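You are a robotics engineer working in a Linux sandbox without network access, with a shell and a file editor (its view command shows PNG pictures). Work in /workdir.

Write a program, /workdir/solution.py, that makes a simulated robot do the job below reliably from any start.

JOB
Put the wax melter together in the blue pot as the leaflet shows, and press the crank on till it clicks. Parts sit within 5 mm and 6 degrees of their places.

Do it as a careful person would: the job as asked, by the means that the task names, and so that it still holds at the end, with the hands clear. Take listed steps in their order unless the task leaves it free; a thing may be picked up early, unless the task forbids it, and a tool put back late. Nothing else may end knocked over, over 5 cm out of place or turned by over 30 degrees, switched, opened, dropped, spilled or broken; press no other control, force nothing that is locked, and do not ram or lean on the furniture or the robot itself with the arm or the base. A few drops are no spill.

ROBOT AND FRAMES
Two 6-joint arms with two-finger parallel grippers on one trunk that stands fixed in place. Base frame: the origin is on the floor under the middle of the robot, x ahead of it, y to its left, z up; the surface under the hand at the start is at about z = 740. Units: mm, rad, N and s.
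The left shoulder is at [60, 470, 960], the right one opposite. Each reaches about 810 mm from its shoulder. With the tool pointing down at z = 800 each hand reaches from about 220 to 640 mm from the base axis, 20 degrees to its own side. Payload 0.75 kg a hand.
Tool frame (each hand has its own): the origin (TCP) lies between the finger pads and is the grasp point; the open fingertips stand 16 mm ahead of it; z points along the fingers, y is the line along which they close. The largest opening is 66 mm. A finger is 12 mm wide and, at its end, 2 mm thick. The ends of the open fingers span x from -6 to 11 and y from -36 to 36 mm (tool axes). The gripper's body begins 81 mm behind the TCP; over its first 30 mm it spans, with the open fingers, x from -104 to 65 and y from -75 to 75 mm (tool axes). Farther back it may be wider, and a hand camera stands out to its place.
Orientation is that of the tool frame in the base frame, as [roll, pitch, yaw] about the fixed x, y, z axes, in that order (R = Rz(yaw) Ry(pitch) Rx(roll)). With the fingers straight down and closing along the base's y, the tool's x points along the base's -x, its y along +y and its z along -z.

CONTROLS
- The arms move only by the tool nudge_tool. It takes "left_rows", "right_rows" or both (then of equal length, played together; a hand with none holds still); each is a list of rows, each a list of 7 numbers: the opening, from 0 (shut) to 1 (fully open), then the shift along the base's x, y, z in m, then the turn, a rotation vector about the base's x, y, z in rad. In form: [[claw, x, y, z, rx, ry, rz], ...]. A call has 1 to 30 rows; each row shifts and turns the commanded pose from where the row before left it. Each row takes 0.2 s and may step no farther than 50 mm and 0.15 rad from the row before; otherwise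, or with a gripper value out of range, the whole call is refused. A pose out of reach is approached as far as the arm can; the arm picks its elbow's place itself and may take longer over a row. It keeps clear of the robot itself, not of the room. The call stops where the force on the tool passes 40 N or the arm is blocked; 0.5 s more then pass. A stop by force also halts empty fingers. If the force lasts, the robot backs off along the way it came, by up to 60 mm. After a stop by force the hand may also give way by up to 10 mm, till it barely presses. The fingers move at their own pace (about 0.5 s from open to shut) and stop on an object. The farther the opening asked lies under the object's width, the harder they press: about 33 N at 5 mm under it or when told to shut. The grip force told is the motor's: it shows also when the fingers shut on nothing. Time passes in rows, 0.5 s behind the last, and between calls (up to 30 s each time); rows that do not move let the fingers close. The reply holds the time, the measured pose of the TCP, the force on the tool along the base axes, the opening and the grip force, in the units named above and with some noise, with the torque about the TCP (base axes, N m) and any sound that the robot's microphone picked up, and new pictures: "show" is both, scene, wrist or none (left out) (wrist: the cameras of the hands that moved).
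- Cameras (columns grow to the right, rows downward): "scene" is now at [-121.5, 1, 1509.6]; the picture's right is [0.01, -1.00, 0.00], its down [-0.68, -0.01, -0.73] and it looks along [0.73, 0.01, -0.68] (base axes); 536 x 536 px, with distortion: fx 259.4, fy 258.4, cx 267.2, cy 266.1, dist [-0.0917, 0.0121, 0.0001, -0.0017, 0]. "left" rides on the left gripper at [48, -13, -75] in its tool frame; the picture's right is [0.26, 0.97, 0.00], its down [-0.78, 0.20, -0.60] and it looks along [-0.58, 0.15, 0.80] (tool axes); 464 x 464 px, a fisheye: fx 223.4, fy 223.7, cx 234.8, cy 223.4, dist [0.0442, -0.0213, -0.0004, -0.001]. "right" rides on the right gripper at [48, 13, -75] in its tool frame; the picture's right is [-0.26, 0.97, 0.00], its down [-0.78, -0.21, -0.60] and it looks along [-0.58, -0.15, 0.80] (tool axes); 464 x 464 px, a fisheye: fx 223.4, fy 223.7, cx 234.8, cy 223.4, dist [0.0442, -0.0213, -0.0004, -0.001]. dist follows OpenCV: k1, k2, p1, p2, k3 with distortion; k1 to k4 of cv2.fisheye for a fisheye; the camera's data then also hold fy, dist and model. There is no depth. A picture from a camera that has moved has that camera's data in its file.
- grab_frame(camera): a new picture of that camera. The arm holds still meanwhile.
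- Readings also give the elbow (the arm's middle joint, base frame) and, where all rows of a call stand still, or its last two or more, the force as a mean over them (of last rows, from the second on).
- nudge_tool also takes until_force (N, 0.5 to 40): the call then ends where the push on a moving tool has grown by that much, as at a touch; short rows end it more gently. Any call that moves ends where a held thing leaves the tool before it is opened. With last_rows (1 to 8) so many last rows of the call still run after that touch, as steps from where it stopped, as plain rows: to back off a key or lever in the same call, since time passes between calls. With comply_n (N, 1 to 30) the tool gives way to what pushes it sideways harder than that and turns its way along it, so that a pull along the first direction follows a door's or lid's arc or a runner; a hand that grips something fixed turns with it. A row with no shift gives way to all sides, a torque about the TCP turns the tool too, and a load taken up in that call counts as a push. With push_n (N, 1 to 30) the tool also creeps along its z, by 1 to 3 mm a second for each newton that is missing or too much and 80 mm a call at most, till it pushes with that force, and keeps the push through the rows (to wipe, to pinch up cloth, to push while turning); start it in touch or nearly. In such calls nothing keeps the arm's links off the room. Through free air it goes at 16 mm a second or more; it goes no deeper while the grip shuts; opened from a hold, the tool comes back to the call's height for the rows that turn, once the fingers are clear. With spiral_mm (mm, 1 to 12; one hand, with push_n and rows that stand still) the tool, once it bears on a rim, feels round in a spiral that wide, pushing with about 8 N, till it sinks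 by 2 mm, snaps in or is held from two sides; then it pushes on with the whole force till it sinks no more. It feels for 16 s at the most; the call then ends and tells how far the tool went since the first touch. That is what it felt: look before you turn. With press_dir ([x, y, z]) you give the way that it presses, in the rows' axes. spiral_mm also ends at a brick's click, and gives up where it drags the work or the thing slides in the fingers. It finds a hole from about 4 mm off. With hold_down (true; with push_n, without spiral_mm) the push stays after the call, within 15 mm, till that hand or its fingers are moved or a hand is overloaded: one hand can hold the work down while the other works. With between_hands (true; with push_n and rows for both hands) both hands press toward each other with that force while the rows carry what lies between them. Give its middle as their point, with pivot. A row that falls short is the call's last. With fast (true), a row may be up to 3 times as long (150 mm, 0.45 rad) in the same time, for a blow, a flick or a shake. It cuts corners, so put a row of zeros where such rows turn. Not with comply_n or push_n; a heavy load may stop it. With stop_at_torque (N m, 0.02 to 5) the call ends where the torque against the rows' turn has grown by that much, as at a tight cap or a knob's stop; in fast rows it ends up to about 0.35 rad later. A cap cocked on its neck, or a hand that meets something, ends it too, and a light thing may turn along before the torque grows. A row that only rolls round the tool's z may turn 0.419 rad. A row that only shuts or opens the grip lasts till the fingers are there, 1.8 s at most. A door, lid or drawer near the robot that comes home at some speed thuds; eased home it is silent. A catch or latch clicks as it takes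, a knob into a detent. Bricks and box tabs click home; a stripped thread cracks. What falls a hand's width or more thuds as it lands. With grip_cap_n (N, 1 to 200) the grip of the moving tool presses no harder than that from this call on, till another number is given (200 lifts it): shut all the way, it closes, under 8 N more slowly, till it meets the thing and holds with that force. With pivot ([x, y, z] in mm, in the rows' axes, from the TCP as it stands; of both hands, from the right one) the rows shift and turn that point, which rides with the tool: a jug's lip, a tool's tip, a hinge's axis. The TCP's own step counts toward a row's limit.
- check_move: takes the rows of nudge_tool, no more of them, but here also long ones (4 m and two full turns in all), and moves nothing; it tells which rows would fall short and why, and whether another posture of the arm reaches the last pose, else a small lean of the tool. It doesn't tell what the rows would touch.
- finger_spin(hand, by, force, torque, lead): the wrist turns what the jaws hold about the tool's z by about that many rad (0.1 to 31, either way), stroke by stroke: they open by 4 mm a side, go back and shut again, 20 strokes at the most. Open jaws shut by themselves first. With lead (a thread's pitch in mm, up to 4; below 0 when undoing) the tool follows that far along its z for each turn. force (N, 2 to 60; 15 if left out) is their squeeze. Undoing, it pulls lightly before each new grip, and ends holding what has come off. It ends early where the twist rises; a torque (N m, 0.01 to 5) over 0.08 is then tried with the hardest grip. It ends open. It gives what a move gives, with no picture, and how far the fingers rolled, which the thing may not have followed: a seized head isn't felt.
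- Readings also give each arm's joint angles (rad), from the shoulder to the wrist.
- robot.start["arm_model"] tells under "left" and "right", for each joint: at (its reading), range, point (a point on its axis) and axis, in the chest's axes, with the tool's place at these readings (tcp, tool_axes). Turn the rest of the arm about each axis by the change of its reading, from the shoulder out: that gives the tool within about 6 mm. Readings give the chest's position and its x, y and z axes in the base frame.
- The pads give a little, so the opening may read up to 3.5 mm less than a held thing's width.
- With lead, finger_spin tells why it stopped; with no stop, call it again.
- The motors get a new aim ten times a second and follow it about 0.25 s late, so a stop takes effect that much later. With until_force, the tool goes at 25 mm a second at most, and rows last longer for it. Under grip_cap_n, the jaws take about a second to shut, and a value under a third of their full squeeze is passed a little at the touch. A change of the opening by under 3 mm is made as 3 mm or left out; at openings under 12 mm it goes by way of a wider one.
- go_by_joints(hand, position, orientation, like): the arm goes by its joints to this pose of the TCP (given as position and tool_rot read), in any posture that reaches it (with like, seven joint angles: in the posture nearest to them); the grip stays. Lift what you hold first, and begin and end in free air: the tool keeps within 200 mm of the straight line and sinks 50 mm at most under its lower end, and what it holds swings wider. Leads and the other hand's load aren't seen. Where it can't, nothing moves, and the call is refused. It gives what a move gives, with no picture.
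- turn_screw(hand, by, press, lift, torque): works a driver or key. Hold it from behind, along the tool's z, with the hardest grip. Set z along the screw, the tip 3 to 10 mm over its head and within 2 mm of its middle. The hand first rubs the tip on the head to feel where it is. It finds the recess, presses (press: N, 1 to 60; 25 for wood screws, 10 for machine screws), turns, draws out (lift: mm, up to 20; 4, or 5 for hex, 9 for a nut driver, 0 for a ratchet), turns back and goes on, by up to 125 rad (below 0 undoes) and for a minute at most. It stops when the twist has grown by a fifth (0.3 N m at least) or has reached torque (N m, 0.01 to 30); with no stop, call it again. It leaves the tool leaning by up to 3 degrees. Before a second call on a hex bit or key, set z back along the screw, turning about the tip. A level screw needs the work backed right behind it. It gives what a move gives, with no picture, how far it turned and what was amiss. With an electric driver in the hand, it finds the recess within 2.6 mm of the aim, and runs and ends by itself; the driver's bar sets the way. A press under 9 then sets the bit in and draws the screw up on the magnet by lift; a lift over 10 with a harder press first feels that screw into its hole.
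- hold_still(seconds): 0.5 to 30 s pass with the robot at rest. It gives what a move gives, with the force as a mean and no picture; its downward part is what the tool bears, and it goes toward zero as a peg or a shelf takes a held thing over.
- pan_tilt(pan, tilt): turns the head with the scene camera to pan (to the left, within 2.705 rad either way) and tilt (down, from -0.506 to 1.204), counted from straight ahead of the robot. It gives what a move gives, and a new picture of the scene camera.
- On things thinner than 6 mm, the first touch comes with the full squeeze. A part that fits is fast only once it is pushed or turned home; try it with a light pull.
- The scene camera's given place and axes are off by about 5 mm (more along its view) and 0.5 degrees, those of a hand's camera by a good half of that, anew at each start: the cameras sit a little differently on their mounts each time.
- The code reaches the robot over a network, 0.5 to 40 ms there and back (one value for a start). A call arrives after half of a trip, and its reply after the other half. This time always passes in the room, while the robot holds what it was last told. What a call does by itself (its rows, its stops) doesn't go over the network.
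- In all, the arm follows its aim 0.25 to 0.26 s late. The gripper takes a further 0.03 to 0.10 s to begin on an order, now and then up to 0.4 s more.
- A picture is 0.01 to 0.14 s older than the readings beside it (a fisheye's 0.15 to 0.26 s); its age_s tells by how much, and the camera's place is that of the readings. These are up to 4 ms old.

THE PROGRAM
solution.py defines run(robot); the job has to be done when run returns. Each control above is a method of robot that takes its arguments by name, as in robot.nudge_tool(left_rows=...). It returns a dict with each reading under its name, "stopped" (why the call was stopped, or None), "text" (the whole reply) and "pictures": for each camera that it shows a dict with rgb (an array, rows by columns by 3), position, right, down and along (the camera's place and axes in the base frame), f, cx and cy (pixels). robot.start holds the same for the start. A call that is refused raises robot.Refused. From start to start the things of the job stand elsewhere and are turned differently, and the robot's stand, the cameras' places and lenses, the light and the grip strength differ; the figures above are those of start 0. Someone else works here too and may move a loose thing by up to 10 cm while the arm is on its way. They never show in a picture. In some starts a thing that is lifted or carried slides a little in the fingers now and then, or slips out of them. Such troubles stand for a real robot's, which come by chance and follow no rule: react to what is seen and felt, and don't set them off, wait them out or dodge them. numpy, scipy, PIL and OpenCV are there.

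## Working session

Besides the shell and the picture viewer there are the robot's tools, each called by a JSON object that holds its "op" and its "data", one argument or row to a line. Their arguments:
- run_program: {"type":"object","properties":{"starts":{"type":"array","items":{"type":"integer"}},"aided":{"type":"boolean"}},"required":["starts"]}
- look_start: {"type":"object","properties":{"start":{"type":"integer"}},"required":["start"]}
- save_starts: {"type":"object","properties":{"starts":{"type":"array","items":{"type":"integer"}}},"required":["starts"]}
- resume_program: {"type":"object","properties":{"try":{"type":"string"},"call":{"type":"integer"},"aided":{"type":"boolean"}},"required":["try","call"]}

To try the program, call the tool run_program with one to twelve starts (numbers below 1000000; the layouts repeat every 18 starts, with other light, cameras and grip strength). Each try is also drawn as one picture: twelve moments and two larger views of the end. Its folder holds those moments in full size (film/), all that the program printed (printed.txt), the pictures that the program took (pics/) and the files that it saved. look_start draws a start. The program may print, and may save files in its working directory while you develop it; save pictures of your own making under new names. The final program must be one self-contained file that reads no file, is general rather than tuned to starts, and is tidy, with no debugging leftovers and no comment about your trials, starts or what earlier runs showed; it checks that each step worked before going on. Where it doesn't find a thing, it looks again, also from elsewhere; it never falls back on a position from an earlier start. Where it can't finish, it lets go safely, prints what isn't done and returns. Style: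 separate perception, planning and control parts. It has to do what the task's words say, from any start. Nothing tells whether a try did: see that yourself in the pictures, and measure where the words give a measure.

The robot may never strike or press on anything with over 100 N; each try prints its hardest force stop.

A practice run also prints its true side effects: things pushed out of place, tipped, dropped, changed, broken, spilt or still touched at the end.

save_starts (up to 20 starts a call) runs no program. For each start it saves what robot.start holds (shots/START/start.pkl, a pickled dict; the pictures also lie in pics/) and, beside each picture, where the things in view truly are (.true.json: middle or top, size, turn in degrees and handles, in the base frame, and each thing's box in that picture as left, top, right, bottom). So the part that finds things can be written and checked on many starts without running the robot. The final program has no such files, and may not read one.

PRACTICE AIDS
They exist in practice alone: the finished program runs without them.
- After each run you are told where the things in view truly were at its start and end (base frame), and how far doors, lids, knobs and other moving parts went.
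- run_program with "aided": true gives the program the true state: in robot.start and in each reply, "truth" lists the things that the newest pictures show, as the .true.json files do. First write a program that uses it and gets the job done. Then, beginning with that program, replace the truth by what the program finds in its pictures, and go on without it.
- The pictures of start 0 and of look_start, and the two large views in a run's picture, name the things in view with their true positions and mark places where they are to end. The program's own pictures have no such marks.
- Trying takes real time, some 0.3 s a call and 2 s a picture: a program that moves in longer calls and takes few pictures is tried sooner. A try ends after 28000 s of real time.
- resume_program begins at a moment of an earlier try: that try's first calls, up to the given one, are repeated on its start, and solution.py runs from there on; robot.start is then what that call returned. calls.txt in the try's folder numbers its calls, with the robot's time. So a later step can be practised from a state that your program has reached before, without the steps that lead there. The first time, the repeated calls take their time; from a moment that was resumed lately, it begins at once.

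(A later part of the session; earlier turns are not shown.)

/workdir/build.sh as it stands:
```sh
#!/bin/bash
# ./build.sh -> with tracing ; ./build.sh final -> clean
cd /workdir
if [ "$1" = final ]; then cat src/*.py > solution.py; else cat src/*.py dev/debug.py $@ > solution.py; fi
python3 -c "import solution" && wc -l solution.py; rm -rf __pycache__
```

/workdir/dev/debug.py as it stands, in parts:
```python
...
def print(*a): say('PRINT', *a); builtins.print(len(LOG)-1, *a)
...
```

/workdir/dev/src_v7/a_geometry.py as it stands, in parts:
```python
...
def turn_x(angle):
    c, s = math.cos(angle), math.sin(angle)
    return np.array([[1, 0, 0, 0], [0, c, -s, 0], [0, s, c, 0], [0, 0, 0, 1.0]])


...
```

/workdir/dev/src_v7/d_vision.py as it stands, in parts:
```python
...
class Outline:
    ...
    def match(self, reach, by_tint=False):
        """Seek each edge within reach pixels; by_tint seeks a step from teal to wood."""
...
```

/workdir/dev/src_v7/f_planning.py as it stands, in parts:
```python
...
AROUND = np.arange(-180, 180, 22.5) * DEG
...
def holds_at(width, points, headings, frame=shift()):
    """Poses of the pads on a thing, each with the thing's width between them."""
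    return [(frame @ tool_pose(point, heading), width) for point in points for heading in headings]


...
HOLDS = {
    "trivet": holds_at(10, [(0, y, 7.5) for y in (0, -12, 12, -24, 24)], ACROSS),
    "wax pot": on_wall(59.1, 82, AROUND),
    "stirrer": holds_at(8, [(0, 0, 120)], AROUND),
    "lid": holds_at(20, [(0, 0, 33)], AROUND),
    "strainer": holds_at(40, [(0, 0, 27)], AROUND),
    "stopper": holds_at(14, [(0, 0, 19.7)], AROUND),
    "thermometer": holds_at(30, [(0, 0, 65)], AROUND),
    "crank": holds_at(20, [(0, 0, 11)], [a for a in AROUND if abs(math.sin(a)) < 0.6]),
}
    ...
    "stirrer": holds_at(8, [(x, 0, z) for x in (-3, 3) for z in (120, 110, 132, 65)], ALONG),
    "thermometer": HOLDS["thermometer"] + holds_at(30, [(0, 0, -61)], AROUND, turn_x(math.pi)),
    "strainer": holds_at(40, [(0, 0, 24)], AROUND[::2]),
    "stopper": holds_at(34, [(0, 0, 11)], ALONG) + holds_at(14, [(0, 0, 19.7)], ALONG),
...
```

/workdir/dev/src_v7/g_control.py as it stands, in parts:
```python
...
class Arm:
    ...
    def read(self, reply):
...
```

```bash
cd /workdir && cat dev/debug.py; ls runs | tr '\n' ' '
```

```text
# ---- development tracing
import pickle, traceback, time, builtins
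np.set_printoptions(precision=1, suppress=True, linewidth=220)
LOG = []; SNAP = []; TRUTH = {}; TRACE = []
TN = {'pot':'water pot','lid':'melter lid','strainer':'wax strainer','thermometer':'dial thermometer','block':'stirrer block'}
def fv(v, d=1): return ','.join(f'{x:.{d}f}' for x in v)
def fp(p): return f'({fv(p[:3,3])} y{yaw_of(p)/DEG:.1f} t{tilt_of(p)/DEG:.1f})'
def ft(n):
    t = TRUTH.get(TN.get(n, n))
    if not t: return ''
    y = wrapped(t['yaw']+90,360); o = {'pot': 11, 'lid': 19, 'crank': -26}.get(n, 0) * (t['tilt'] < 30)
    return f" T[{t['centre'][0]-o*math.cos(y*DEG):.1f},{t['centre'][1]-o*math.sin(y*DEG):.1f},{t['foot_top_z'][0]:.0f} y{y:.0f} t{t['tilt']}]"
def say(*a): TRACE.append(' '.join(map(str, (len(LOG)-1, *a))))
def print(*a): say('PRINT', *a); builtins.print(len(LOG)-1, *a)
class Spy:
    def __init__(s, r): s.r = r; s.start = r.start; s.Refused = r.Refused; s.note('start', {}, r.start)
    def note(s, n, k, o):
        LOG.append((n, k, {**o, 'pictures': {c: {a: b for a, b in p.items() if a != 'rgb'} for c, p in o.get('pictures', {}).items()}}))
        if o.get('pictures'): TRUTH.update({t['name']: t for t in o.get('truth', [])})
        extra = [l for l in o.get('text', '').split('\n') if l and not l.startswith(('clock', 'left_', 'right_', 'chest', 'head pan', 'left joints', 'right joints', 'stops so far'))]
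        if extra and n == 'nudge_tool': print('!', extra)
    def __getattr__(s, n):
        def f(**k):
            o = getattr(s.r, n)(**k); s.note(n, k, o); return o
        return f
def wrap(cls, name, after=None, before=None):
    old = globals()[name] if cls is None else getattr(cls, name)
    def new(s, *a, **k):
        b = before(s, *a, **k) if before else None
        try: r = old(s, *a, **k)
        except Trouble:
            if name.startswith('measure'): after(s, None, *a, **k)
            raise
        if after: after(s, r, *a, **k)
        return r
    if cls is None: globals()[name] = new
    else: setattr(cls, name, new)
JOB = []
wrap(Job, '__init__', lambda s, r, *a: JOB.append(s))
def snap(views, tag):
    for v in views: SNAP.append((tag, v.call, v.hand, v.camera(), v.camera(v.hand), [(t.name, t.pose, t.holder) for t in JOB[0].everything()]))
def _look(s, v): v.call = len(LOG) - 1
wrap(Arm, 'look', _look)
def _follow(s, r, path, *a, **k):
    import sys
    who = [sys._getframe(i).f_code.co_name for i in range(2, 6)]; who = '<'.join([w for w in who if w != 'new'][:2])
    o = LOG[-1][2]
    say(f'   . {s.hand[0]} {who} at', fv(s.tool[:3,3]), 'e', fv(s.tool[:3,3]-s.errors.tool(path[-1])[:3,3]), 'eq', fv((s.q-path[-1])*1e3,0), 'bias', fv(s.bias*1e3,0), 'F', fv(o[s.hand+'_ft_force'],0), 'w', s.opening)
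wrap(Arm, 'follow', _follow)
wrap(Arm, 'grip', lambda s, r, o, **k: o < 1 and say('grip ->', s.opening, LOG[-1][2][s.hand+'_gripper_force']))
wrap(Arm, 'enter', lambda s, r, pose, point: say('enter', r, 'off', fv(-s.miss(pose, point))))
def see(views, t): say('  see', t.name, f'{likeness(views, t, JOB[0].everything()):.2f}', fp(t.pose) + ft(t.name))
def _stack(s, r, views):
    snap(views, 'stack')
    for t in s.stack():
        if t.name == s.built[-1] or t.name in ('pot', 'wax pot', 'lid'): see(views, t)
wrap(Job, 'measure_stack', _stack)
wrap(None, 'track', lambda views, r, t, o, *a: t in JOB[0].things.values() and (snap(views, 'track'), see(views, t)))
wrap(None, 'read_dial', lambda views, r, t: say('  dial', fp(views[0].tool @ t.pose if t.holder else t.pose) + ft(t.name)))
wrap(None, 'seek', lambda views, r, n, *a: say('  seek', n, f'{r[0]:.2f}', fp(r[1].pose) + ft(n)))
wrap(Job, 'search', lambda s, r, views, *a: snap(views, 'search'))
def _r0(view, t, o): t._before = t.pose
def _held(view, r, t, o):
    snap([view], 'held'); d = t.pose @ inverse(t._before)
    say('held', t.name, f'{r:.2f}', 'shift', fv(apply(d, PAD)-PAD), 'turn', fv(difference(t._before, t.pose)[3:]/DEG), fp(view.tool @ t.pose) + ft(t.name))
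wrap(None, 'track_held', _held, _r0)
wrap(Job, 'survey', lambda s, r: [say('found', n, fp(t.pose) + ft(n)) for n, t in s.things.items()] + [say(h, fv(a.errors.joints.value/DEG), fv(a.errors.flange.value[:3])) for h, a in s.arms.items()])
wrap(Job, 'arm_for', lambda s, r, p, t: say('PLAN', t.name, r.hand, f'cost {p.cost:.1f} lean {180-tilt_of(p.grasp)/DEG:.0f} q', fv(r.errors.angles(t.pose @ p.grasp), 2), '>', fv(r.errors.angles(p.goal @ p.grasp), 2), 'goal', fp(p.goal)))
wrap(Job, 'lower', lambda s, r, arm, t, way, *a, **k: (say if r else print)('lowered', t.name, r, 'off', fv(difference(way[-1], arm.tool @ t.pose) / (1,1,1,DEG,DEG,DEG))))
wrap(Job, 'check', lambda s, r, *a: say('CHECK', a[-1], fv([r/DEG])))
wrap(None, 'track_lean', lambda views, r, t, *a: t in JOB[0].things.values() and say('  lean', t.name, fp(t.pose) + ft(t.name)))
wrap(Job, 'get_behind_pot', lambda s, r, arm, way: say('SHOVE', arm.hand, fp(r), 'q', fv(arm.errors.angles(r), 2), 'way', fv(way)))
wrap(Arm, 'can_pass', lambda s, r, poses: r or say('cannot pass', fp(poses[-1])))
wrap(None, 'seek_in_block', lambda views, r, n, *a: say('  in block', n, f'{r[0]:.2f}', fp(r[1].pose) + ft(n)))
def _play(moves, r, **k):
    if len(moves) > 1: say('   both', *[f"{a.hand[0]} {fv(apply(a.tool, FINGERTIP))} F {fv(r[a.hand+'_ft_force'],0)}" for a in moves])
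wrap(None, 'play', _play)
_run = run
def run(robot):
    t0 = time.time()
    try: _run(Spy(robot))
    except Exception: print(traceback.format_exc())
    print('clock', LOG[-1][2].get('clock'), 'cpu', round(time.process_time()), 'wall', round(time.time()-t0))
    pickle.dump((LOG, SNAP), open('log.pkl', 'wb'))
    pickle.dump({h: [u.value for u in a.errors.unknowns()] for h, a in JOB[0].arms.items()}, open('errors.pkl', 'wb'))
    open('trace.txt', 'w').write('\n'.join(TRACE) + '\n')
002_start7 003_start7 004_start10 004_start3 005_start12 005_start3 006_start0 006_start1 006_start10 006_start11 006_start12 006_start15 006_start16 006_start2 006_start3 006_start5 006_start8 006_start9 007_start1 008_start1 008_start10 008_start3 009_start1 009_start10 009_start3 009_start5 010_start18 010_start20 010_start22 010_start24 010_start25 010_start26 010_start27 010_start29 010_start30 010_start31 010_start32 010_start33 011_start20 011_start24 011_start26 011_start27 011_start29 011_start34 011_start35 011_start37 011_start39 011_start41 012_start27 012_start42 012_start43 012_start44 012_start45 012_start46 012_start47 012_start48 012_start49 012_start50 012_start51 012_start54 013_start0 013_start12 013_start2 013_start4 013_start7 013_start9 014_start45 014_start46 014_start49 014_start55 014_start56 014_start57 014_start58 014_start59 014_start60 014_start61 014_start62 014_start63 015_start46 015_start49 015_start55 016_start56 016_start57 016_start58 016_start59 016_start60 016_start61 016_start62 016_start63 017_start64 017_start65 017_start66 017_start67 017_start68 017_start69 017_start70 017_start71 017_start72 017_start73 017_start74 017_start75 018_start66 018_start76 018_start77 018_start78 018_start79 018_start80 018_start81 018_start84 019_start82 019_start83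 019_start85 019_start86 019_start87 019_start88 019_start89 019_start90 019_start91 019_start92 019_start93 019_start94 020_start100 020_start101 020_start110 020_start95 020_start96 020_start97 020_start98 020_start99 021_start102 021_start103 021_start104 021_start105 021_start106 021_start107 021_start108 021_start109 021_start111 021_start112 021_start113 021_start128 022_start114 022_start115 022_start116 022_start117 022_start118 022_start119 022_start120 022_start121 022_start122 022_start123 022_start124 022_start125 023_start122 024_start122 
```

```bash
cd /workdir && grep -n -E "^(PAD|FINGERTIP|LID_TOP|DIAL_Z|FINGER|HAND)|LID_TOP.*=|DIAL_Z.*=" src/*.py; sed -n 1,110p src/c_shapes.py; sed -n 140,200p src/f_planning.py; python3 - <<'E'
import glob,re,numpy as np
for f in sorted(glob.glob('runs/01[0-9]_*/trace.txt')+glob.glob('runs/02*/trace.txt')):
    for l in open(f):
        m=re.match(r'(\d+) held (.*?) (\d\.\d\d) shift (\S+) turn (\S+)',l)
        if m:
            s=np.array(m[4].split(','),float); t=np.array(m[5].split(','),float)
            if np.linalg.norm(s)>4.5 or abs(t[1])>7: print(f[5:-10],m[1],m[2],m[3],s,t)
E
```

```text
src/c_shapes.py:5:BLOCK_HEIGHT, LID_TOP, DIAL_Z = 32.0, 11.4, 71.0
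src/c_shapes.py:84:FINGER_BLADE = np.array([(9.5, 0, 16), (-0.2, 0, 16), (9.5, 2.8, 16), (-0.2, 2.8, 16),
src/c_shapes.py:86:FINGER_ROOT = np.array([(x, y, z) for y in (6, 25.5) for x, z in
src/c_shapes.py:88:FINGER = [Convex(FINGER_BLADE, []), Convex(FINGER_ROOT, [])]
src/c_shapes.py:89:PAD = np.array([4.7, 0.0, 11.0])
src/c_shapes.py:90:FINGERTIP = np.array([4.7, 0.0, 16.0])
src/c_shapes.py:93:HAND = [box((-35, 35), (-72, 72), (-125, -74)), box((30, 66), (-30, 30), (-110, -62)),
src/c_shapes.py:95:HAND_CORNERS = np.vstack([solid.corners for solid in HAND]
src/f_planning.py:52:HANDLE_HOLDS = holds_at(7.5, [(0, y, 68) for y in (-HANDLE_Y, HANDLE_Y)], ALONG)
# Each shape stands on z = 0 about its own axis.  Once assembled, x of every
# part points to the pot's post, and the thermometer's needle along y.
POT_RADIUS, POT_HEIGHT, POST_X, HANDLE_Y = 75.0, 85.0, 88.0, 105.2
PORT_Y, BOSS_Y, KNOB_X = 34.0, -39.0, -54.0
BLOCK_HEIGHT, LID_TOP, DIAL_Z = 32.0, 11.4, 71.0
BLOCK_HOLES = {"stirrer": (0, 30, 5), "thermometer": (0, -61, 4.5)}
TRAY_HALF = (149.3, 124.7)
STALKED = ("stirrer", "thermometer")
BULKY = ("pot", "wax pot", "lid")

SHAPES = {
    "tray": [Rim(*TRAY_HALF, 25.5, 12.4)],
    "block": [box((-27.5, 27.5), (-85, 85), (0, BLOCK_HEIGHT), ()), Rim(27.6, 85.2, 5.5, BLOCK_HEIGHT)],
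    "pot": [Turned([(0, 0), (74.9, 0), (POT_RADIUS, POT_HEIGHT), (73.4, POT_HEIGHT), (72, 5), (0, 5)]),
            Turned([(3.9, 73.7), (3.9, 130), (2.1, 135), (0, 135)], shift(POST_X), soft=(1,)),
            box((75, 96.4), (-8.5, 8.5), (60, 73.7), (0, 1, 2))]
           + [rod((-19, s * HANDLE_Y, 69), (19, s * HANDLE_Y, 69), 3.6) for s in (-1, 1)]
           + [rod((x, s * 77, 69), (x, s * 98, 69), 3.6) for s in (-1, 1) for x in (-24.2, 24.2)],
    "trivet": [Turned([(69, 0), (69, 14.9), (65.9, 14.9), (65.9, 0)]),
               box((-4.8, 4.8), (-64, 64), (0, 13.6), (1, 3))],
    "wax pot": [Turned([(0, 0), (59.7, 0), (60, 58.6), (70.8, 58.6), (70.8, 59.6), (60, 59.6),
                        (60, 95), (58.3, 95), (57.1, 3), (0, 3)], soft=(2, 3)),
                Turned([(12.7, 3), (12.9, 29.1), (9.8, 29.1), (4.1, 24)])],
    "stirrer": [Turned([(0, 0), (3.9, 0), (3.9, 139), (2.9, 142), (0, 142)], soft=(2,)),
                box((-1.2, 1.2), (4, 47), (30, 45), (1, 2, 3)),
                box((-1.2, 1.2), (-47, -4), (30, 45), (0, 1, 3))],
    "lid": [Turned([(0, 0), (54, 0), (54, 9.4), (64, 9.4), (64, 11.4), (0, 11.4)], soft=(1, 2)),
            Turned([(9.9, 11.4), (9.9, 45.3), (4.6, 45.3), (4.6, 11.4)]),
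            Turned([(16.2, 11.4), (16.2, 11.41)], shift(y=PORT_Y), soft=(0,)),
            Turned([(6.9, 11.4), (6.9, 23.4), (4.8, 23.4), (2.5, 20.5)], shift(y=BOSS_Y), soft=(3,)),
            prism([(63, -14.2), (96, -14.2), (102, -8.2), (102, 8.2), (96, 14.2), (63, 14.2)], 9.4, 11.4, range(5)),
            Turned([(6, 11.4), (6, 11.41)], shift(POST_X), soft=(0,))],
    "strainer": [Turned([(0, 0), (12, 0), (15.8, 4), (15.8, 20), (20, 20), (20, 32), (15, 32),
                         (12.9, 29.8), (12.9, 2), (0, 2)])],
    "stopper": [Turned([(0, 0), (9.7, 0), (11.7, 9.7), (17, 9.7), (17, 12.4), (6.9, 12.4), (6.9, 22), (0, 22)])],
    "thermometer": [Turned([(0, 0), (1.8, 0), (1.8, 59), (15, 59), (15, 69.1), (14, DIAL_Z), (0, DIAL_Z)])],
    "crank": [Turned([(7.6, 9.4), (8.6, 29.6), (6.1, 36), (0, 36)], shift(KNOB_X), soft=(1,)),
              box((-61.6, -9), (-6.6, 6.6), (1, 9.4), (0, 2, 3)),
              Turned([(0, 10), (4, 10), (5.1, 0), (9.8, 0), (9.8, 18.8), (7.9, 21.2), (0, 21.2)])],
}


def ring(radius, z):
    return arc_samples(1.0, z)[::2, :3] * (radius, radius, 1)


# Points that show a known colour.  The first set of each shape and its first
# solid are round about the place where it is sought.
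PAINT = {
    "pot": [("blue", ring(66, 75))],
    "wax pot": [("grey", ring(50, 94))],
    "stirrer": [("grey", np.array([(-4, 0, z) for z in range(10, 140, 16)]
                                  + [(-2, y, 37) for y in (-40, -20, 20, 40)]))],
    "lid": [("grey", ring(56, 11.5)), ("grey", ring(9, 11.5) + (POST_X, 0, 0))],
    "strainer": [("brass", ring(17, 31))],
    "stopper": [("red", ring(12, 11))],
    "thermometer": [("white", ring(9, DIAL_Z)), ("grey", ring(10, 59))],
    "crank": [("red", ring(4, 23) + (KNOB_X, 0, 0)), ("grey", ring(5, 12))],
}

# The turn after which a shape's edges look the same again; 0 for round ones.
SYMMETRY = {"pot": 2 * math.pi, "trivet": math.pi, "wax pot": 0, "stirrer": math.pi, "lid": 2 * math.pi,
            "strainer": 0, "stopper": 0, "thermometer": 0, "crank": 2 * math.pi, "block": math.pi}


def toppled(name, degrees):
    """A round part tipped over so far, with its middle above the origin."""
    radii, heights = SHAPES[name][0].outline.T
    pose = turn_y(degrees * DEG) @ shift(z=-heights.max() / 2)
    return raised(pose, -apply(pose, np.column_stack([radii, 0 * radii, heights]))[:, 2].min())


# How each part may rest on a tray or on what lies there; first as it is laid out.
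POSTURES = {
    "trivet": [shift()], "wax pot": [shift()], "lid": [shift()],
    "stirrer": [shift(z=5), shift(z=BLOCK_HEIGHT)] + [raised(toppled("stirrer", 90), z) for z in (0, LID_TOP)],
    "thermometer": [shift(z=4.5), toppled("thermometer", 180), toppled("thermometer", 90)],
    "strainer": [shift(), toppled("strainer", 78), toppled("strainer", 180)],
    "stopper": [shift(), toppled("stopper", 44), toppled("stopper", 136)],
    "crank": [shift(-KNOB_X)] + [shift(z=9) @ turn_x(s * 88 * DEG) @ shift(-KNOB_X, 0, -23) for s in (-1, 1)],
}

# One finger in the tool's frame, with the tip of its pad at y = 0.
FINGER_BLADE = np.array([(9.5, 0, 16), (-0.2, 0, 16), (9.5, 2.8, 16), (-0.2, 2.8, 16),
                         (-24, 6.6, -50), (20.6, 25.8, -39), (20.6, 5.4, -39), (-24, 25, -50)])
FINGER_ROOT = np.array([(x, y, z) for y in (6, 25.5) for x, z in
                        ((20.5, -39), (29, -48), (29.5, -54), (21, -72), (-18, -72), (-23, -50))])
FINGER = [Convex(FINGER_BLADE, []), Convex(FINGER_ROOT, [])]
PAD = np.array([4.7, 0.0, 11.0])
FINGERTIP = np.array([4.7, 0.0, 16.0])

# The rest of the hand: its body, the camera, the bracket opposite and the wrist.
HAND = [box((-35, 35), (-72, 72), (-125, -74)), box((30, 66), (-30, 30), (-110, -62)),
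        box((-104, -30), (-30, 30), (-150, -81)), box((-40, 40), (-40, 40), (-230, -125))]
HAND_CORNERS = np.vstack([solid.corners for solid in HAND]
                         + [(FINGER_BLADE + (0, FULL_OPENING / 2, 0)) * (1, s, 1) for s in (-1, 1)])


        corners = np.vstack([HAND_CORNERS] + ([apply(load.pose, load.points[::5])] if load else []))
        corners = np.vstack([corners @ pose[:3, :3].T for pose in (start, end)])
        tops = [self.points[aside < radius, 2].max(initial=TRAY_Z) for radius in length(corners[:, :2])]
        return (tops - corners[:, 2]).max() + 18

    def room_at(self, point):
        return length(self.points[:, :2] - point[:2]).min()


def plan_transfer(errors, thing, goals, holds, lifts, obstacles):
    """The best grasp for bringing a thing to one of the goals.

    The arm has to reach it at both ends, and lifts[0] and lifts[1] above them.
    """
    def slant_and_cost(pose, lift):
        slant = math.pi - tilt_of(pose)
        return slant, max(awkwardness(errors, raised(pose, h)) for h in (0, lift)) if slant < 1 else math.inf

    best = Transfer(20)
    for lean in LEANS:
        options = []
        for hold, width in holds:
            grasp = hold @ turn_y(-lean) @ shift(*-PAD)
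            slant, cost = slant_and_cost(thing.pose @ grasp, lifts[0])
            cost += length(hold[:2, 3]) / 40
            for goal in goals if cost + 5 * slant < best.cost else ():
                slant_there, there = slant_and_cost(goal @ grasp, lifts[1])
                there += 5 * max(slant, slant_there) + length(goal[:2, 3] - thing.position[:2]) / 300
                options += [Transfer(cost + there + more, errors.hand, grasp, width, width + gap, goal)
                            for gap, more in ((20, 0), (10, 3))]
        for plan in sorted(options, key=lambda plan: plan.cost)[:600]:
            if plan.cost < best.cost:
                cost = plan.cost + sum(obstacles.crowding(pose @ plan.grasp, plan.width, plan.opening)
                                       for pose in (thing.pose, plan.goal))
                best = plan._replace(cost=cost) if cost < best.cost else best
    return best


def shoving_poses(errors, pot, way, with_pot, without_pot):
    """Poses from which shut fingers can push the pot; first those that push straight from the shoulder."""
    options = []
    for aside, z, lean in itertools.product(range(-28, 29, 4), (28, 42, 56, 70), (25, 32, 40)):
        heading = outward(errors.hand, pot.position + way / 2) + (aside + 4 * SIDE[errors.hand]) * DEG
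        pose = (shift(*pot.position) @ turn_z(heading) @ shift(-POT_RADIUS - SHOVE_GAP - 4, 0, z - 3)
                @ tool_pose((0, 0, 0), 0, lean * DEG) @ shift(*-FINGERTIP))
        cost = (aside / 10) ** 2 + z / 70 + with_pot.crowding(pose) + without_pot.crowding(shift(*way / 2) @ pose)
        options.append((cost + max(awkwardness(errors, p) for p in (pose, shift(*way) @ pose)), pose))
    return [pose for cost, pose in sorted(options, key=lambda option: option[0])[:60] if cost < 20]


def floor_at(trays, point):
    """The height of the tray or the table under a point."""
    inside = (all(abs(apply(inverse(tray.pose), point)[:2]) < TRAY_HALF) for tray in trays)
    return TRAY_Z if any(inside) else TABLE_Z


def free_spots(trays, obstacles, thing):
    """The roomiest places on the tray that is nearest to a thing."""
    tray = min(trays, key=lambda tray: length(tray.position - thing.position))
    spots = apply(at_height(tray.pose, TRAY_Z), grid((90, 30), (60, 30)))
    return sorted(spots, key=obstacles.room_at, reverse=True)[:6]
010_start20 450 crank 0.80 [0.6 0.2 4.3] [-1.2 11.3  0. ]
010_start20 478 crank 0.79 [-0.2 -0.3  4.8] [1.8 9.9 1.9]
010_start24 408 crank 0.54 [ 1.7  0.2 -5.5] [ 1.1  0.9 -7.2]
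010_start26 412 lid 0.82 [-0.  -0.4  4.5] [-0.   0.3  0.5]
011_start29 202 lid 0.86 [-1.   0.2  6.6] [ 0.2  0.5 -0.2]
011_start39 157 wax pot 0.73 [-2.  -1.7  6.2] [1.1 1.  0.5]
011_start39 231 lid 0.79 [0.1 0.5 7.2] [-0.2  2.   0.6]
012_start45 90 trivet 0.83 [-0.   0.5  5.8] [ 0.6  0.1 -0.1]
012_start45 201 lid 0.84 [-0.1 -0.7  4.6] [-0.2 -1.1  1.3]
012_start50 213 lid 0.82 [ 0.  -1.5  4.3] [ 0.1  1.1 -0.8]
015_start46 394 crank 0.79 [-0.  0. -4.] [-2.1  7.9 -1. ]
016_start59 495 crank 0.62 [  5.2   1.2 -10.7] [ 1.2  0.6 -0.5]
018_start66 171 stirrer 0.52 [-1.9  0.3 12. ] [-0.   1.8 -7. ]
018_start66 182 stirrer 0.75 [ 4.3  0.1 13.5] [ 0.5  0.3 -0.2]
018_start78 89 trivet 0.85 [-0.9 -0.4  5.2] [-0.  -5.7 -0.3]
018_start80 378 thermometer 0.68 [0.2 0.2 4.7] [-0.   1.5 -0.3]
019_start83 236 lid 0.84 [ 0.  -0.   5.2] [0.3 0.2 0.1]
019_start89 202 lid 0.82 [-0.3  0.4  4.5] [-0.3 -1.6 -0.7]
019_start91 310 thermometer 0.70 [ 0.7 -0.9  4.5] [-0.7  1.3 -0.2]
019_start94 127 wax pot 0.80 [ 1.  -1.4  6.6] [ 1.7 -0.3 -0.8]
020_start95 448 crank 0.77 [ 0.2  0.8 -4.5] [1.4 7.9 2.3]
021_start102 92 trivet 0.63 [ 4.6 -0.1  1.2] [ 0.4 -5.4  0.6]
021_start102 111 trivet 0.87 [-4.6  0.4  0.6] [-0.4 -6.9 -0.7]
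021_start105 153 wax pot 0.83 [-0.7 -0.2  5.8] [ 0.5 -0.  -0.5]
021_start108 214 lid 0.87 [-0.5 -0.1  5.4] [ 0.1 -1.2 -1.8]
021_start111 117 trivet 0.84 [-0.8  0.3  5.9] [-0.3  0.4 -0.1]
021_start113 393 crank 0.77 [ 0.8  0.6 -5.6] [-0.1  9.2  2.8]
021_start128 386 crank 0.68 [0.  0.  2.5] [  1.  -14.8  -0.8]
```

```bash
cd /workdir && python3 - <<'E'
p='src/f_planning.py'
s=open(p).read()
a='''    "thermometer": holds_at(30, [(0, 0, 65)], AROUND),
'''
b='''    "thermometer": holds_at(30, [(0, 0, 59)], AROUND),
'''
assert s.count(a)==1; s=s.replace(a,b)
a='''    "thermometer": HOLDS["thermometer"] + holds_at(30, [(0, 0, -61)], AROUND, turn_x(math.pi)),
'''
b='''    "thermometer": holds_at(30, [(0, 0, 65)], AROUND) + holds_at(30, [(0, 0, -61)], AROUND, turn_x(math.pi)),
'''
assert s.count(a)==1; s=s.replace(a,b)
open(p,'w').write(s)
E
./build.sh; diff -r src dev/src_v7
```

```text
2099 solution.py
diff -r src/f_planning.py dev/src_v7/f_planning.py
60c60
<     "thermometer": holds_at(30, [(0, 0, 59)], AROUND),
---
>     "thermometer": holds_at(30, [(0, 0, 65)], AROUND),
65c65
<     "thermometer": holds_at(30, [(0, 0, 65)], AROUND) + holds_at(30, [(0, 0, -61)], AROUND, turn_x(math.pi)),
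---
>     "thermometer": HOLDS["thermometer"] + holds_at(30, [(0, 0, -61)], AROUND, turn_x(math.pi)),
```

{"op": "run_program", "data": {
  "starts": [122,120,80,91,126,127,129,130],
  "aided": true
}}

```text
start 122: the program ran to its end; ended at 2202 s after 712 calls; force stops 0; side effects: none; picture: runs/025_start122/film.png
truly, at the start (base frame, mm): water pot middle [434.0, -24.0, 807.0], turned 92.0 degrees; trivet middle [328.0, 242.0, 751.0], turned -90.0 degrees; wax pot middle [466.0, 306.0, 791.0], turned -90.0 degrees; stirrer middle [289.0, -264.0, 820.0], turned -90.0 degrees; melter lid middle [428.0, -274.0, 766.0], turned -90.0 degrees; wax strainer middle [464.0, 181.0, 760.0], turned -47.0 degrees; stopper middle [313.0, 352.0, 755.0], turned -90.0 degrees; dial thermometer middle [289.0, -355.0, 784.0], turned -90.0 degrees; crank middle [442.0, -384.0, 762.0], turned -90.0 degrees; stirrer block middle [289.0, -294.0, 760.0], turned -90.0 degrees; pot tray middle [398.0, 270.0, 746.0], turned -90.0 degrees; lid tray middle [384.0, -309.0, 746.0], turned -90.0 degrees; melter leaflet middle [724.0, -39.0, 873.0], turned -105.0 degrees
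truly, at the end (base frame, mm): water pot middle [270.0, 1.0, 807.0], turned 88.0 degrees; wax pot middle [281.0, -1.0, 807.0], turned -133.0 degrees; melter lid middle [262.0, -1.0, 870.0], turned 86.0 degrees; wax strainer middle [279.0, -36.0, 855.0], turned -94.0 degrees; stopper middle [280.0, -36.0, 874.0], turned -163.0 degrees; dial thermometer middle [270.0, -335.0, 791.0], turned 9.0 degrees; crank middle [442.0, -384.0, 762.0], turned -90.0 degrees; stirrer block middle [288.0, -293.0, 760.0], turned -90.0 degrees; lid tray middle [384.0, -309.0, 746.0], turned -90.0 degrees; pot tray middle [398.0, 270.0, 746.0], turned -90.0 degrees
197 ! ['stopped in row 6 (right hand): the held thing left the tool; the commanded pose is now the measured one']
197 Trying again, as a move was cut short (stopped in row 6 (right hand): the held thing left the tool; the commanded pose is now the measured one).
364 lowered thermometer False off 2.2,5.6,49.7,14.1,-6.1,-0.2
373 lowered thermometer False off 1.7,5.6,48.6,13.9,-5.9,0.1
383 lowered thermometer False off 0.0,10.0,48.1,14.2,-6.0,0.6
400 lowered thermometer False off 1.1,4.2,56.2,0.1,0.1,0.3
413 lowered thermometer False off 0.2,4.1,55.7,-0.2,0.5,-0.1
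421 lowered thermometer False off -0.5,7.2,45.0,0.7,0.2,0.3
421 Trying again, as the thermometer does not go in.
441 Trying again, as the thermometer is no longer where it was.
495 Trying again, as the right camera cannot be brought to bear.
549 Trying again, as the right camera cannot be brought to bear.
603 Trying again, as the right camera cannot be brought to bear.
657 Trying again, as the right camera cannot be brought to bear.
711 Stopped, as the right camera cannot be brought to bear. Not done: fitting the thermometer, fitting the crank, putting the pot back.
712 clock 2201.9 cpu 2058 wall 3562

start 120: the program ran to its end; ended at 807 s after 494 calls; force stops 0; side effects: none; picture: runs/025_start120/film.png
truly, at the start (base frame, mm): water pot middle [568.0, -17.0, 807.0], turned -61.0 degrees; trivet middle [428.0, 242.0, 751.0], turned -90.0 degrees; wax pot middle [566.0, 306.0, 791.0], turned -90.0 degrees; stirrer middle [401.0, -275.0, 820.0], turned -88.0 degrees; melter lid middle [540.0, -282.0, 766.0], turned -88.0 degrees; wax strainer middle [531.0, 178.0, 760.0], turned 87.0 degrees; stopper middle [413.0, 352.0, 755.0], turned -90.0 degrees; dial thermometer middle [404.0, -366.0, 784.0], turned -89.0 degrees; crank middle [558.0, -400.0, 753.0], turned -162.0 degrees; stirrer block middle [402.0, -305.0, 760.0], turned -88.0 degrees; lid tray middle [497.0, -318.0, 746.0], turned -88.0 degrees; pot tray middle [498.0, 270.0, 746.0], turned -90.0 degrees
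truly, at the end (base frame, mm): water pot middle [572.0, -18.0, 807.0], turned -62.0 degrees; trivet middle [562.0, -23.0, 752.0], turned -62.0 degrees; wax pot middle [563.0, -24.0, 807.0], turned -84.0 degrees; stirrer middle [563.0, -24.0, 835.0], turned -60.0 degrees; melter lid middle [580.0, -14.0, 870.0], turned -61.0 degrees; wax strainer middle [547.0, 6.0, 855.0], turned 46.0 degrees; stopper middle [548.0, 5.0, 874.0], turned -130.0 degrees; dial thermometer middle [582.0, -57.0, 848.0], turned -60.0 degrees; crank middle [539.0, -36.0, 914.0], turned -63.0 degrees; stirrer block middle [401.0, -307.0, 760.0], turned -88.0 degrees; lid tray middle [497.0, -318.0, 746.0], turned -88.0 degrees
204 ! ['stopped in row 5 (right hand): the held thing left the tool; the commanded pose is now the measured one']
204 Trying again, as a move was cut short (stopped in row 5 (right hand): the held thing left the tool; the commanded pose is now the measured one).
419 lowered crank False off 2.4,2.7,11.9,0.3,-0.2,-0.2
448 ! ['heard: snap']
491 The wax melter is put together.
494 clock 806.6 cpu 84 wall 918

start 80: the program ran to its end; ended at 734 s after 446 calls; force stops 0; side effects: none; picture: runs/025_start80/film.png
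truly, at the start (base frame, mm): water pot middle [559.0, -75.0, 807.0], turned -85.0 degrees; trivet middle [438.0, 166.0, 751.0], turned -85.0 degrees; wax pot middle [569.0, 243.0, 791.0], turned -85.0 degrees; stirrer middle [388.0, -327.0, 820.0], turned -88.0 degrees; melter lid middle [527.0, -334.0, 766.0], turned -88.0 degrees; wax strainer middle [582.0, 111.0, 760.0], turned 128.0 degrees; stopper middle [413.0, 275.0, 755.0], turned -85.0 degrees; dial thermometer middle [391.0, -418.0, 784.0], turned -88.0 degrees; crank middle [545.0, -443.0, 762.0], turned -88.0 degrees; pot tray middle [505.0, 201.0, 746.0], turned -85.0 degrees; stirrer block middle [389.0, -357.0, 760.0], turned -88.0 degrees; lid tray middle [484.0, -370.0, 746.0], turned -88.0 degrees
truly, at the end (base frame, mm): water pot middle [563.0, -76.0, 807.0], turned -78.0 degrees; trivet middle [552.0, -78.0, 752.0], turned 102.0 degrees; wax pot middle [553.0, -79.0, 807.0], turned -142.0 degrees; stirrer middle [552.0, -79.0, 835.0], turned -76.0 degrees; melter lid middle [571.0, -74.0, 870.0], turned -77.0 degrees; wax strainer middle [544.0, -45.0, 855.0], turned 94.0 degrees; stopper middle [544.0, -45.0, 874.0], turned -140.0 degrees; dial thermometer middle [562.0, -116.0, 848.0], turned -77.0 degrees; crank middle [525.0, -83.0, 914.0], turned -80.0 degrees; stirrer block middle [388.0, -358.0, 760.0], turned -88.0 degrees; lid tray middle [484.0, -370.0, 746.0], turned -88.0 degrees
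349 ! ['stopped in row 6 (right hand): the held thing left the tool; the commanded pose is now the measured one']
349 Trying again, as a move was cut short (stopped in row 6 (right hand): the held thing left the tool; the commanded pose is now the measured one).
399 ! ['heard: snap']
443 The wax melter is put together.
446 clock 733.6 cpu 74 wall 838

start 91: the program ran to its end; ended at 745 s after 443 calls; force stops 0; side effects: none; picture: runs/025_start91/film.png
truly, at the start (base frame, mm): water pot middle [460.0, -23.0, 807.0], turned -129.0 degrees; trivet middle [328.0, 242.0, 751.0], turned -90.0 degrees; wax pot middle [466.0, 306.0, 791.0], turned -90.0 degrees; stirrer middle [289.0, -264.0, 820.0], turned -92.0 degrees; melter lid middle [427.0, -280.0, 766.0], turned -92.0 degrees; wax strainer middle [479.0, 177.0, 760.0], turned -166.0 degrees; stopper middle [313.0, 352.0, 755.0], turned -90.0 degrees; dial thermometer middle [285.0, -355.0, 784.0], turned -92.0 degrees; crank middle [437.0, -391.0, 762.0], turned -92.0 degrees; pot tray middle [398.0, 270.0, 746.0], turned -90.0 degrees; stirrer block middle [287.0, -294.0, 760.0], turned -92.0 degrees; lid tray middle [382.0, -313.0, 746.0], turned -92.0 degrees
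truly, at the end (base frame, mm): water pot middle [462.0, -21.0, 807.0], turned -124.0 degrees; wax pot middle [454.0, -15.0, 807.0], turned -145.0 degrees; melter lid middle [470.0, -26.0, 870.0], turned -124.0 degrees; wax strainer middle [473.0, 13.0, 855.0], turned 115.0 degrees; stopper middle [474.0, 13.0, 874.0], turned 169.0 degrees; dial thermometer middle [432.0, -48.0, 848.0], turned -123.0 degrees; crank middle [432.0, 0.0, 914.0], turned -124.0 degrees; stirrer block middle [288.0, -295.0, 760.0], turned -92.0 degrees; lid tray middle [382.0, -313.0, 746.0], turned -92.0 degrees; pot tray middle [398.0, 270.0, 746.0], turned -90.0 degrees
398 ! ['heard: snap']
439 The wax melter is put together.
443 clock 744.6 cpu 78 wall 874

start 126: the program ran to its end; ended at 782 s after 461 calls; force stops 0; side effects: none; picture: runs/025_start126/film.png
truly, at the start (base frame, mm): water pot middle [537.0, 18.0, 807.0], turned -167.0 degrees; trivet middle [378.0, 242.0, 751.0], turned -90.0 degrees; wax pot middle [516.0, 306.0, 791.0], turned -90.0 degrees; stirrer middle [353.0, -265.0, 820.0], turned -90.0 degrees; melter lid middle [492.0, -275.0, 766.0], turned -90.0 degrees; wax strainer middle [541.0, 201.0, 760.0], turned -84.0 degrees; stopper middle [363.0, 352.0, 755.0], turned -90.0 degrees; dial thermometer middle [353.0, -356.0, 784.0], turned -90.0 degrees; crank middle [537.0, -392.0, 753.0], turned 17.0 degrees; stirrer block middle [353.0, -295.0, 760.0], turned -90.0 degrees; pot tray middle [448.0, 270.0, 746.0], turned -90.0 degrees; lid tray middle [448.0, -310.0, 746.0], turned -90.0 degrees
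truly, at the end (base frame, mm): water pot middle [536.0, 18.0, 807.0], turned -167.0 degrees; wax pot middle [534.0, 28.0, 807.0], turned -119.0 degrees; melter lid middle [538.0, 10.0, 870.0], turned -167.0 degrees; wax strainer middle [566.0, 37.0, 855.0], turned -48.0 degrees; stopper middle [567.0, 36.0, 874.0], turned -54.0 degrees; dial thermometer middle [496.0, 19.0, 848.0], turned -167.0 degrees; crank middle [528.0, 55.0, 914.0], turned -169.0 degrees; stirrer block middle [352.0, -296.0, 760.0], turned -90.0 degrees; pot tray middle [448.0, 270.0, 746.0], turned -90.0 degrees; lid tray middle [448.0, -310.0, 746.0], turned -90.0 degrees
415 ! ['heard: snap']
458 The wax melter is put together.
461 clock 782.3 cpu 84 wall 881

start 127: the program ran to its end; ended at 1540 s after 615 calls; force stops 0; side effects: melt sieve on the floor; picture: runs/025_start127/film.png
truly, at the start (base frame, mm): water pot middle [459.0, -23.0, 807.0], turned -129.0 degrees; trivet middle [328.0, 242.0, 751.0], turned -90.0 degrees; wax pot middle [466.0, 306.0, 791.0], turned -90.0 degrees; stirrer middle [289.0, -265.0, 820.0], turned -92.0 degrees; melter lid middle [427.0, -280.0, 766.0], turned -92.0 degrees; wax strainer middle [479.0, 177.0, 760.0], turned -166.0 degrees; stopper middle [313.0, 352.0, 755.0], turned -90.0 degrees; dial thermometer middle [285.0, -355.0, 784.0], turned -92.0 degrees; crank middle [437.0, -391.0, 762.0], turned -92.0 degrees; stirrer block middle [287.0, -294.0, 760.0], turned -92.0 degrees; pot tray middle [398.0, 270.0, 746.0], turned -90.0 degrees; lid tray middle [382.0, -313.0, 746.0], turned -92.0 degrees
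truly, at the end (base frame, mm): water pot middle [290.0, -13.0, 807.0], turned -130.0 degrees; wax pot middle [280.0, -7.0, 807.0], turned -147.0 degrees; melter lid middle [296.0, -18.0, 870.0], turned -129.0 degrees; stopper middle [313.0, 352.0, 755.0], turned -90.0 degrees; dial thermometer middle [285.0, -356.0, 784.0], turned -92.0 degrees; crank middle [437.0, -391.0, 762.0], turned -92.0 degrees; stirrer block middle [287.0, -295.0, 760.0], turned -92.0 degrees; lid tray middle [382.0, -313.0, 746.0], turned -92.0 degrees; pot tray middle [398.0, 270.0, 746.0], turned -90.0 degrees
233 ! ['heard: thud', 'stopped in row 9 (left hand): the held thing left the tool; the commanded pose is now the measured one']
233 Trying again, as a move was cut short (stopped in row 9 (left hand): the held thing left the tool; the commanded pose is now the measured one).
234 ! ['heard: thud, thud']
299 Trying again, as the right camera cannot be brought to bear.
362 Trying again, as the right camera cannot be brought to bear.
425 Trying again, as the right camera cannot be brought to bear.
488 Trying again, as the right camera cannot be brought to bear.
551 Trying again, as the right camera cannot be brought to bear.
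614 Stopped, as the right camera cannot be brought to bear. Not done: fitting the strainer, fitting the stopper, fitting the thermometer, fitting the crank, putting the pot back.
615 clock 1539.8 cpu 448 wall 1524

start 129: the program ran to its end; ended at 767 s after 469 calls; force stops 0; side effects: none; picture: runs/025_start129/film.png
truly, at the start (base frame, mm): water pot middle [478.0, -15.0, 807.0], turned 67.0 degrees; trivet middle [370.0, 259.0, 751.0], turned -96.0 degrees; wax pot middle [513.0, 309.0, 791.0], turned -96.0 degrees; stirrer middle [343.0, -265.0, 820.0], turned -93.0 degrees; melter lid middle [481.0, -282.0, 766.0], turned -93.0 degrees; wax strainer middle [488.0, 199.0, 760.0], turned 138.0 degrees; stopper middle [366.0, 370.0, 755.0], turned -96.0 degrees; dial thermometer middle [339.0, -356.0, 784.0], turned -93.0 degrees; crank middle [465.0, -377.0, 753.0], turned -130.0 degrees; stirrer block middle [342.0, -295.0, 760.0], turned -93.0 degrees; pot tray middle [442.0, 280.0, 746.0], turned -96.0 degrees; lid tray middle [436.0, -315.0, 746.0], turned -93.0 degrees
truly, at the end (base frame, mm): water pot middle [482.0, -14.0, 807.0], turned 69.0 degrees; wax pot middle [492.0, -18.0, 807.0], turned -163.0 degrees; stirrer middle [493.0, -18.0, 835.0], turned -111.0 degrees; melter lid middle [475.0, -11.0, 870.0], turned 68.0 degrees; wax strainer middle [481.0, -50.0, 855.0], turned 49.0 degrees; stopper middle [481.0, -50.0, 874.0], turned -162.0 degrees; dial thermometer middle [508.0, 17.0, 848.0], turned 68.0 degrees; crank middle [518.0, -29.0, 914.0], turned 68.0 degrees; stirrer block middle [342.0, -295.0, 760.0], turned -93.0 degrees; lid tray middle [436.0, -315.0, 746.0], turned -93.0 degrees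; pot tray middle [442.0, 280.0, 746.0], turned -96.0 degrees
423 ! ['heard: snap']
465 The wax melter is put together.
469 clock 766.8 cpu 77 wall 867

start 130: the program ran to its end; ended at 756 s after 471 calls; force stops 0; side effects: none; picture: runs/025_start130/film.png
truly, at the start (base frame, mm): water pot middle [529.0, -20.0, 807.0], turned -113.0 degrees; trivet middle [379.0, 241.0, 751.0], turned -89.0 degrees; wax pot middle [517.0, 307.0, 791.0], turned -89.0 degrees; stirrer middle [353.0, -265.0, 820.0], turned -90.0 degrees; melter lid middle [492.0, -275.0, 766.0], turned -90.0 degrees; wax strainer middle [526.0, 167.0, 760.0], turned 151.0 degrees; stopper middle [363.0, 351.0, 755.0], turned -89.0 degrees; dial thermometer middle [353.0, -356.0, 784.0], turned -90.0 degrees; crank middle [524.0, -388.0, 753.0], turned -111.0 degrees; stirrer block middle [353.0, -295.0, 760.0], turned -90.0 degrees; lid tray middle [448.0, -310.0, 746.0], turned -90.0 degrees; pot tray middle [449.0, 270.0, 746.0], turned -89.0 degrees; melter leaflet middle [789.0, -39.0, 873.0], turned -85.0 degrees
truly, at the end (base frame, mm): water pot middle [523.0, -22.0, 807.0], turned -122.0 degrees; trivet middle [514.0, -16.0, 752.0], turned -122.0 degrees; wax pot middle [514.0, -16.0, 807.0], turned -164.0 degrees; stirrer middle [514.0, -16.0, 835.0], turned -120.0 degrees; melter lid middle [531.0, -26.0, 870.0], turned -122.0 degrees; wax strainer middle [533.0, 13.0, 855.0], turned 52.0 degrees; stopper middle [533.0, 13.0, 874.0], turned 171.0 degrees; dial thermometer middle [495.0, -49.0, 848.0], turned -122.0 degrees; crank middle [492.0, -1.0, 914.0], turned -123.0 degrees; stirrer block middle [352.0, -295.0, 760.0], turned -90.0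 degrees; lid tray middle [448.0, -310.0, 746.0], turned -90.0 degrees; pot tray middle [449.0, 270.0, 746.0], turned -89.0 degrees
426 ! ['heard: snap']
467 The wax melter is put together.
471 clock 756.4 cpu 85 wall 878
```

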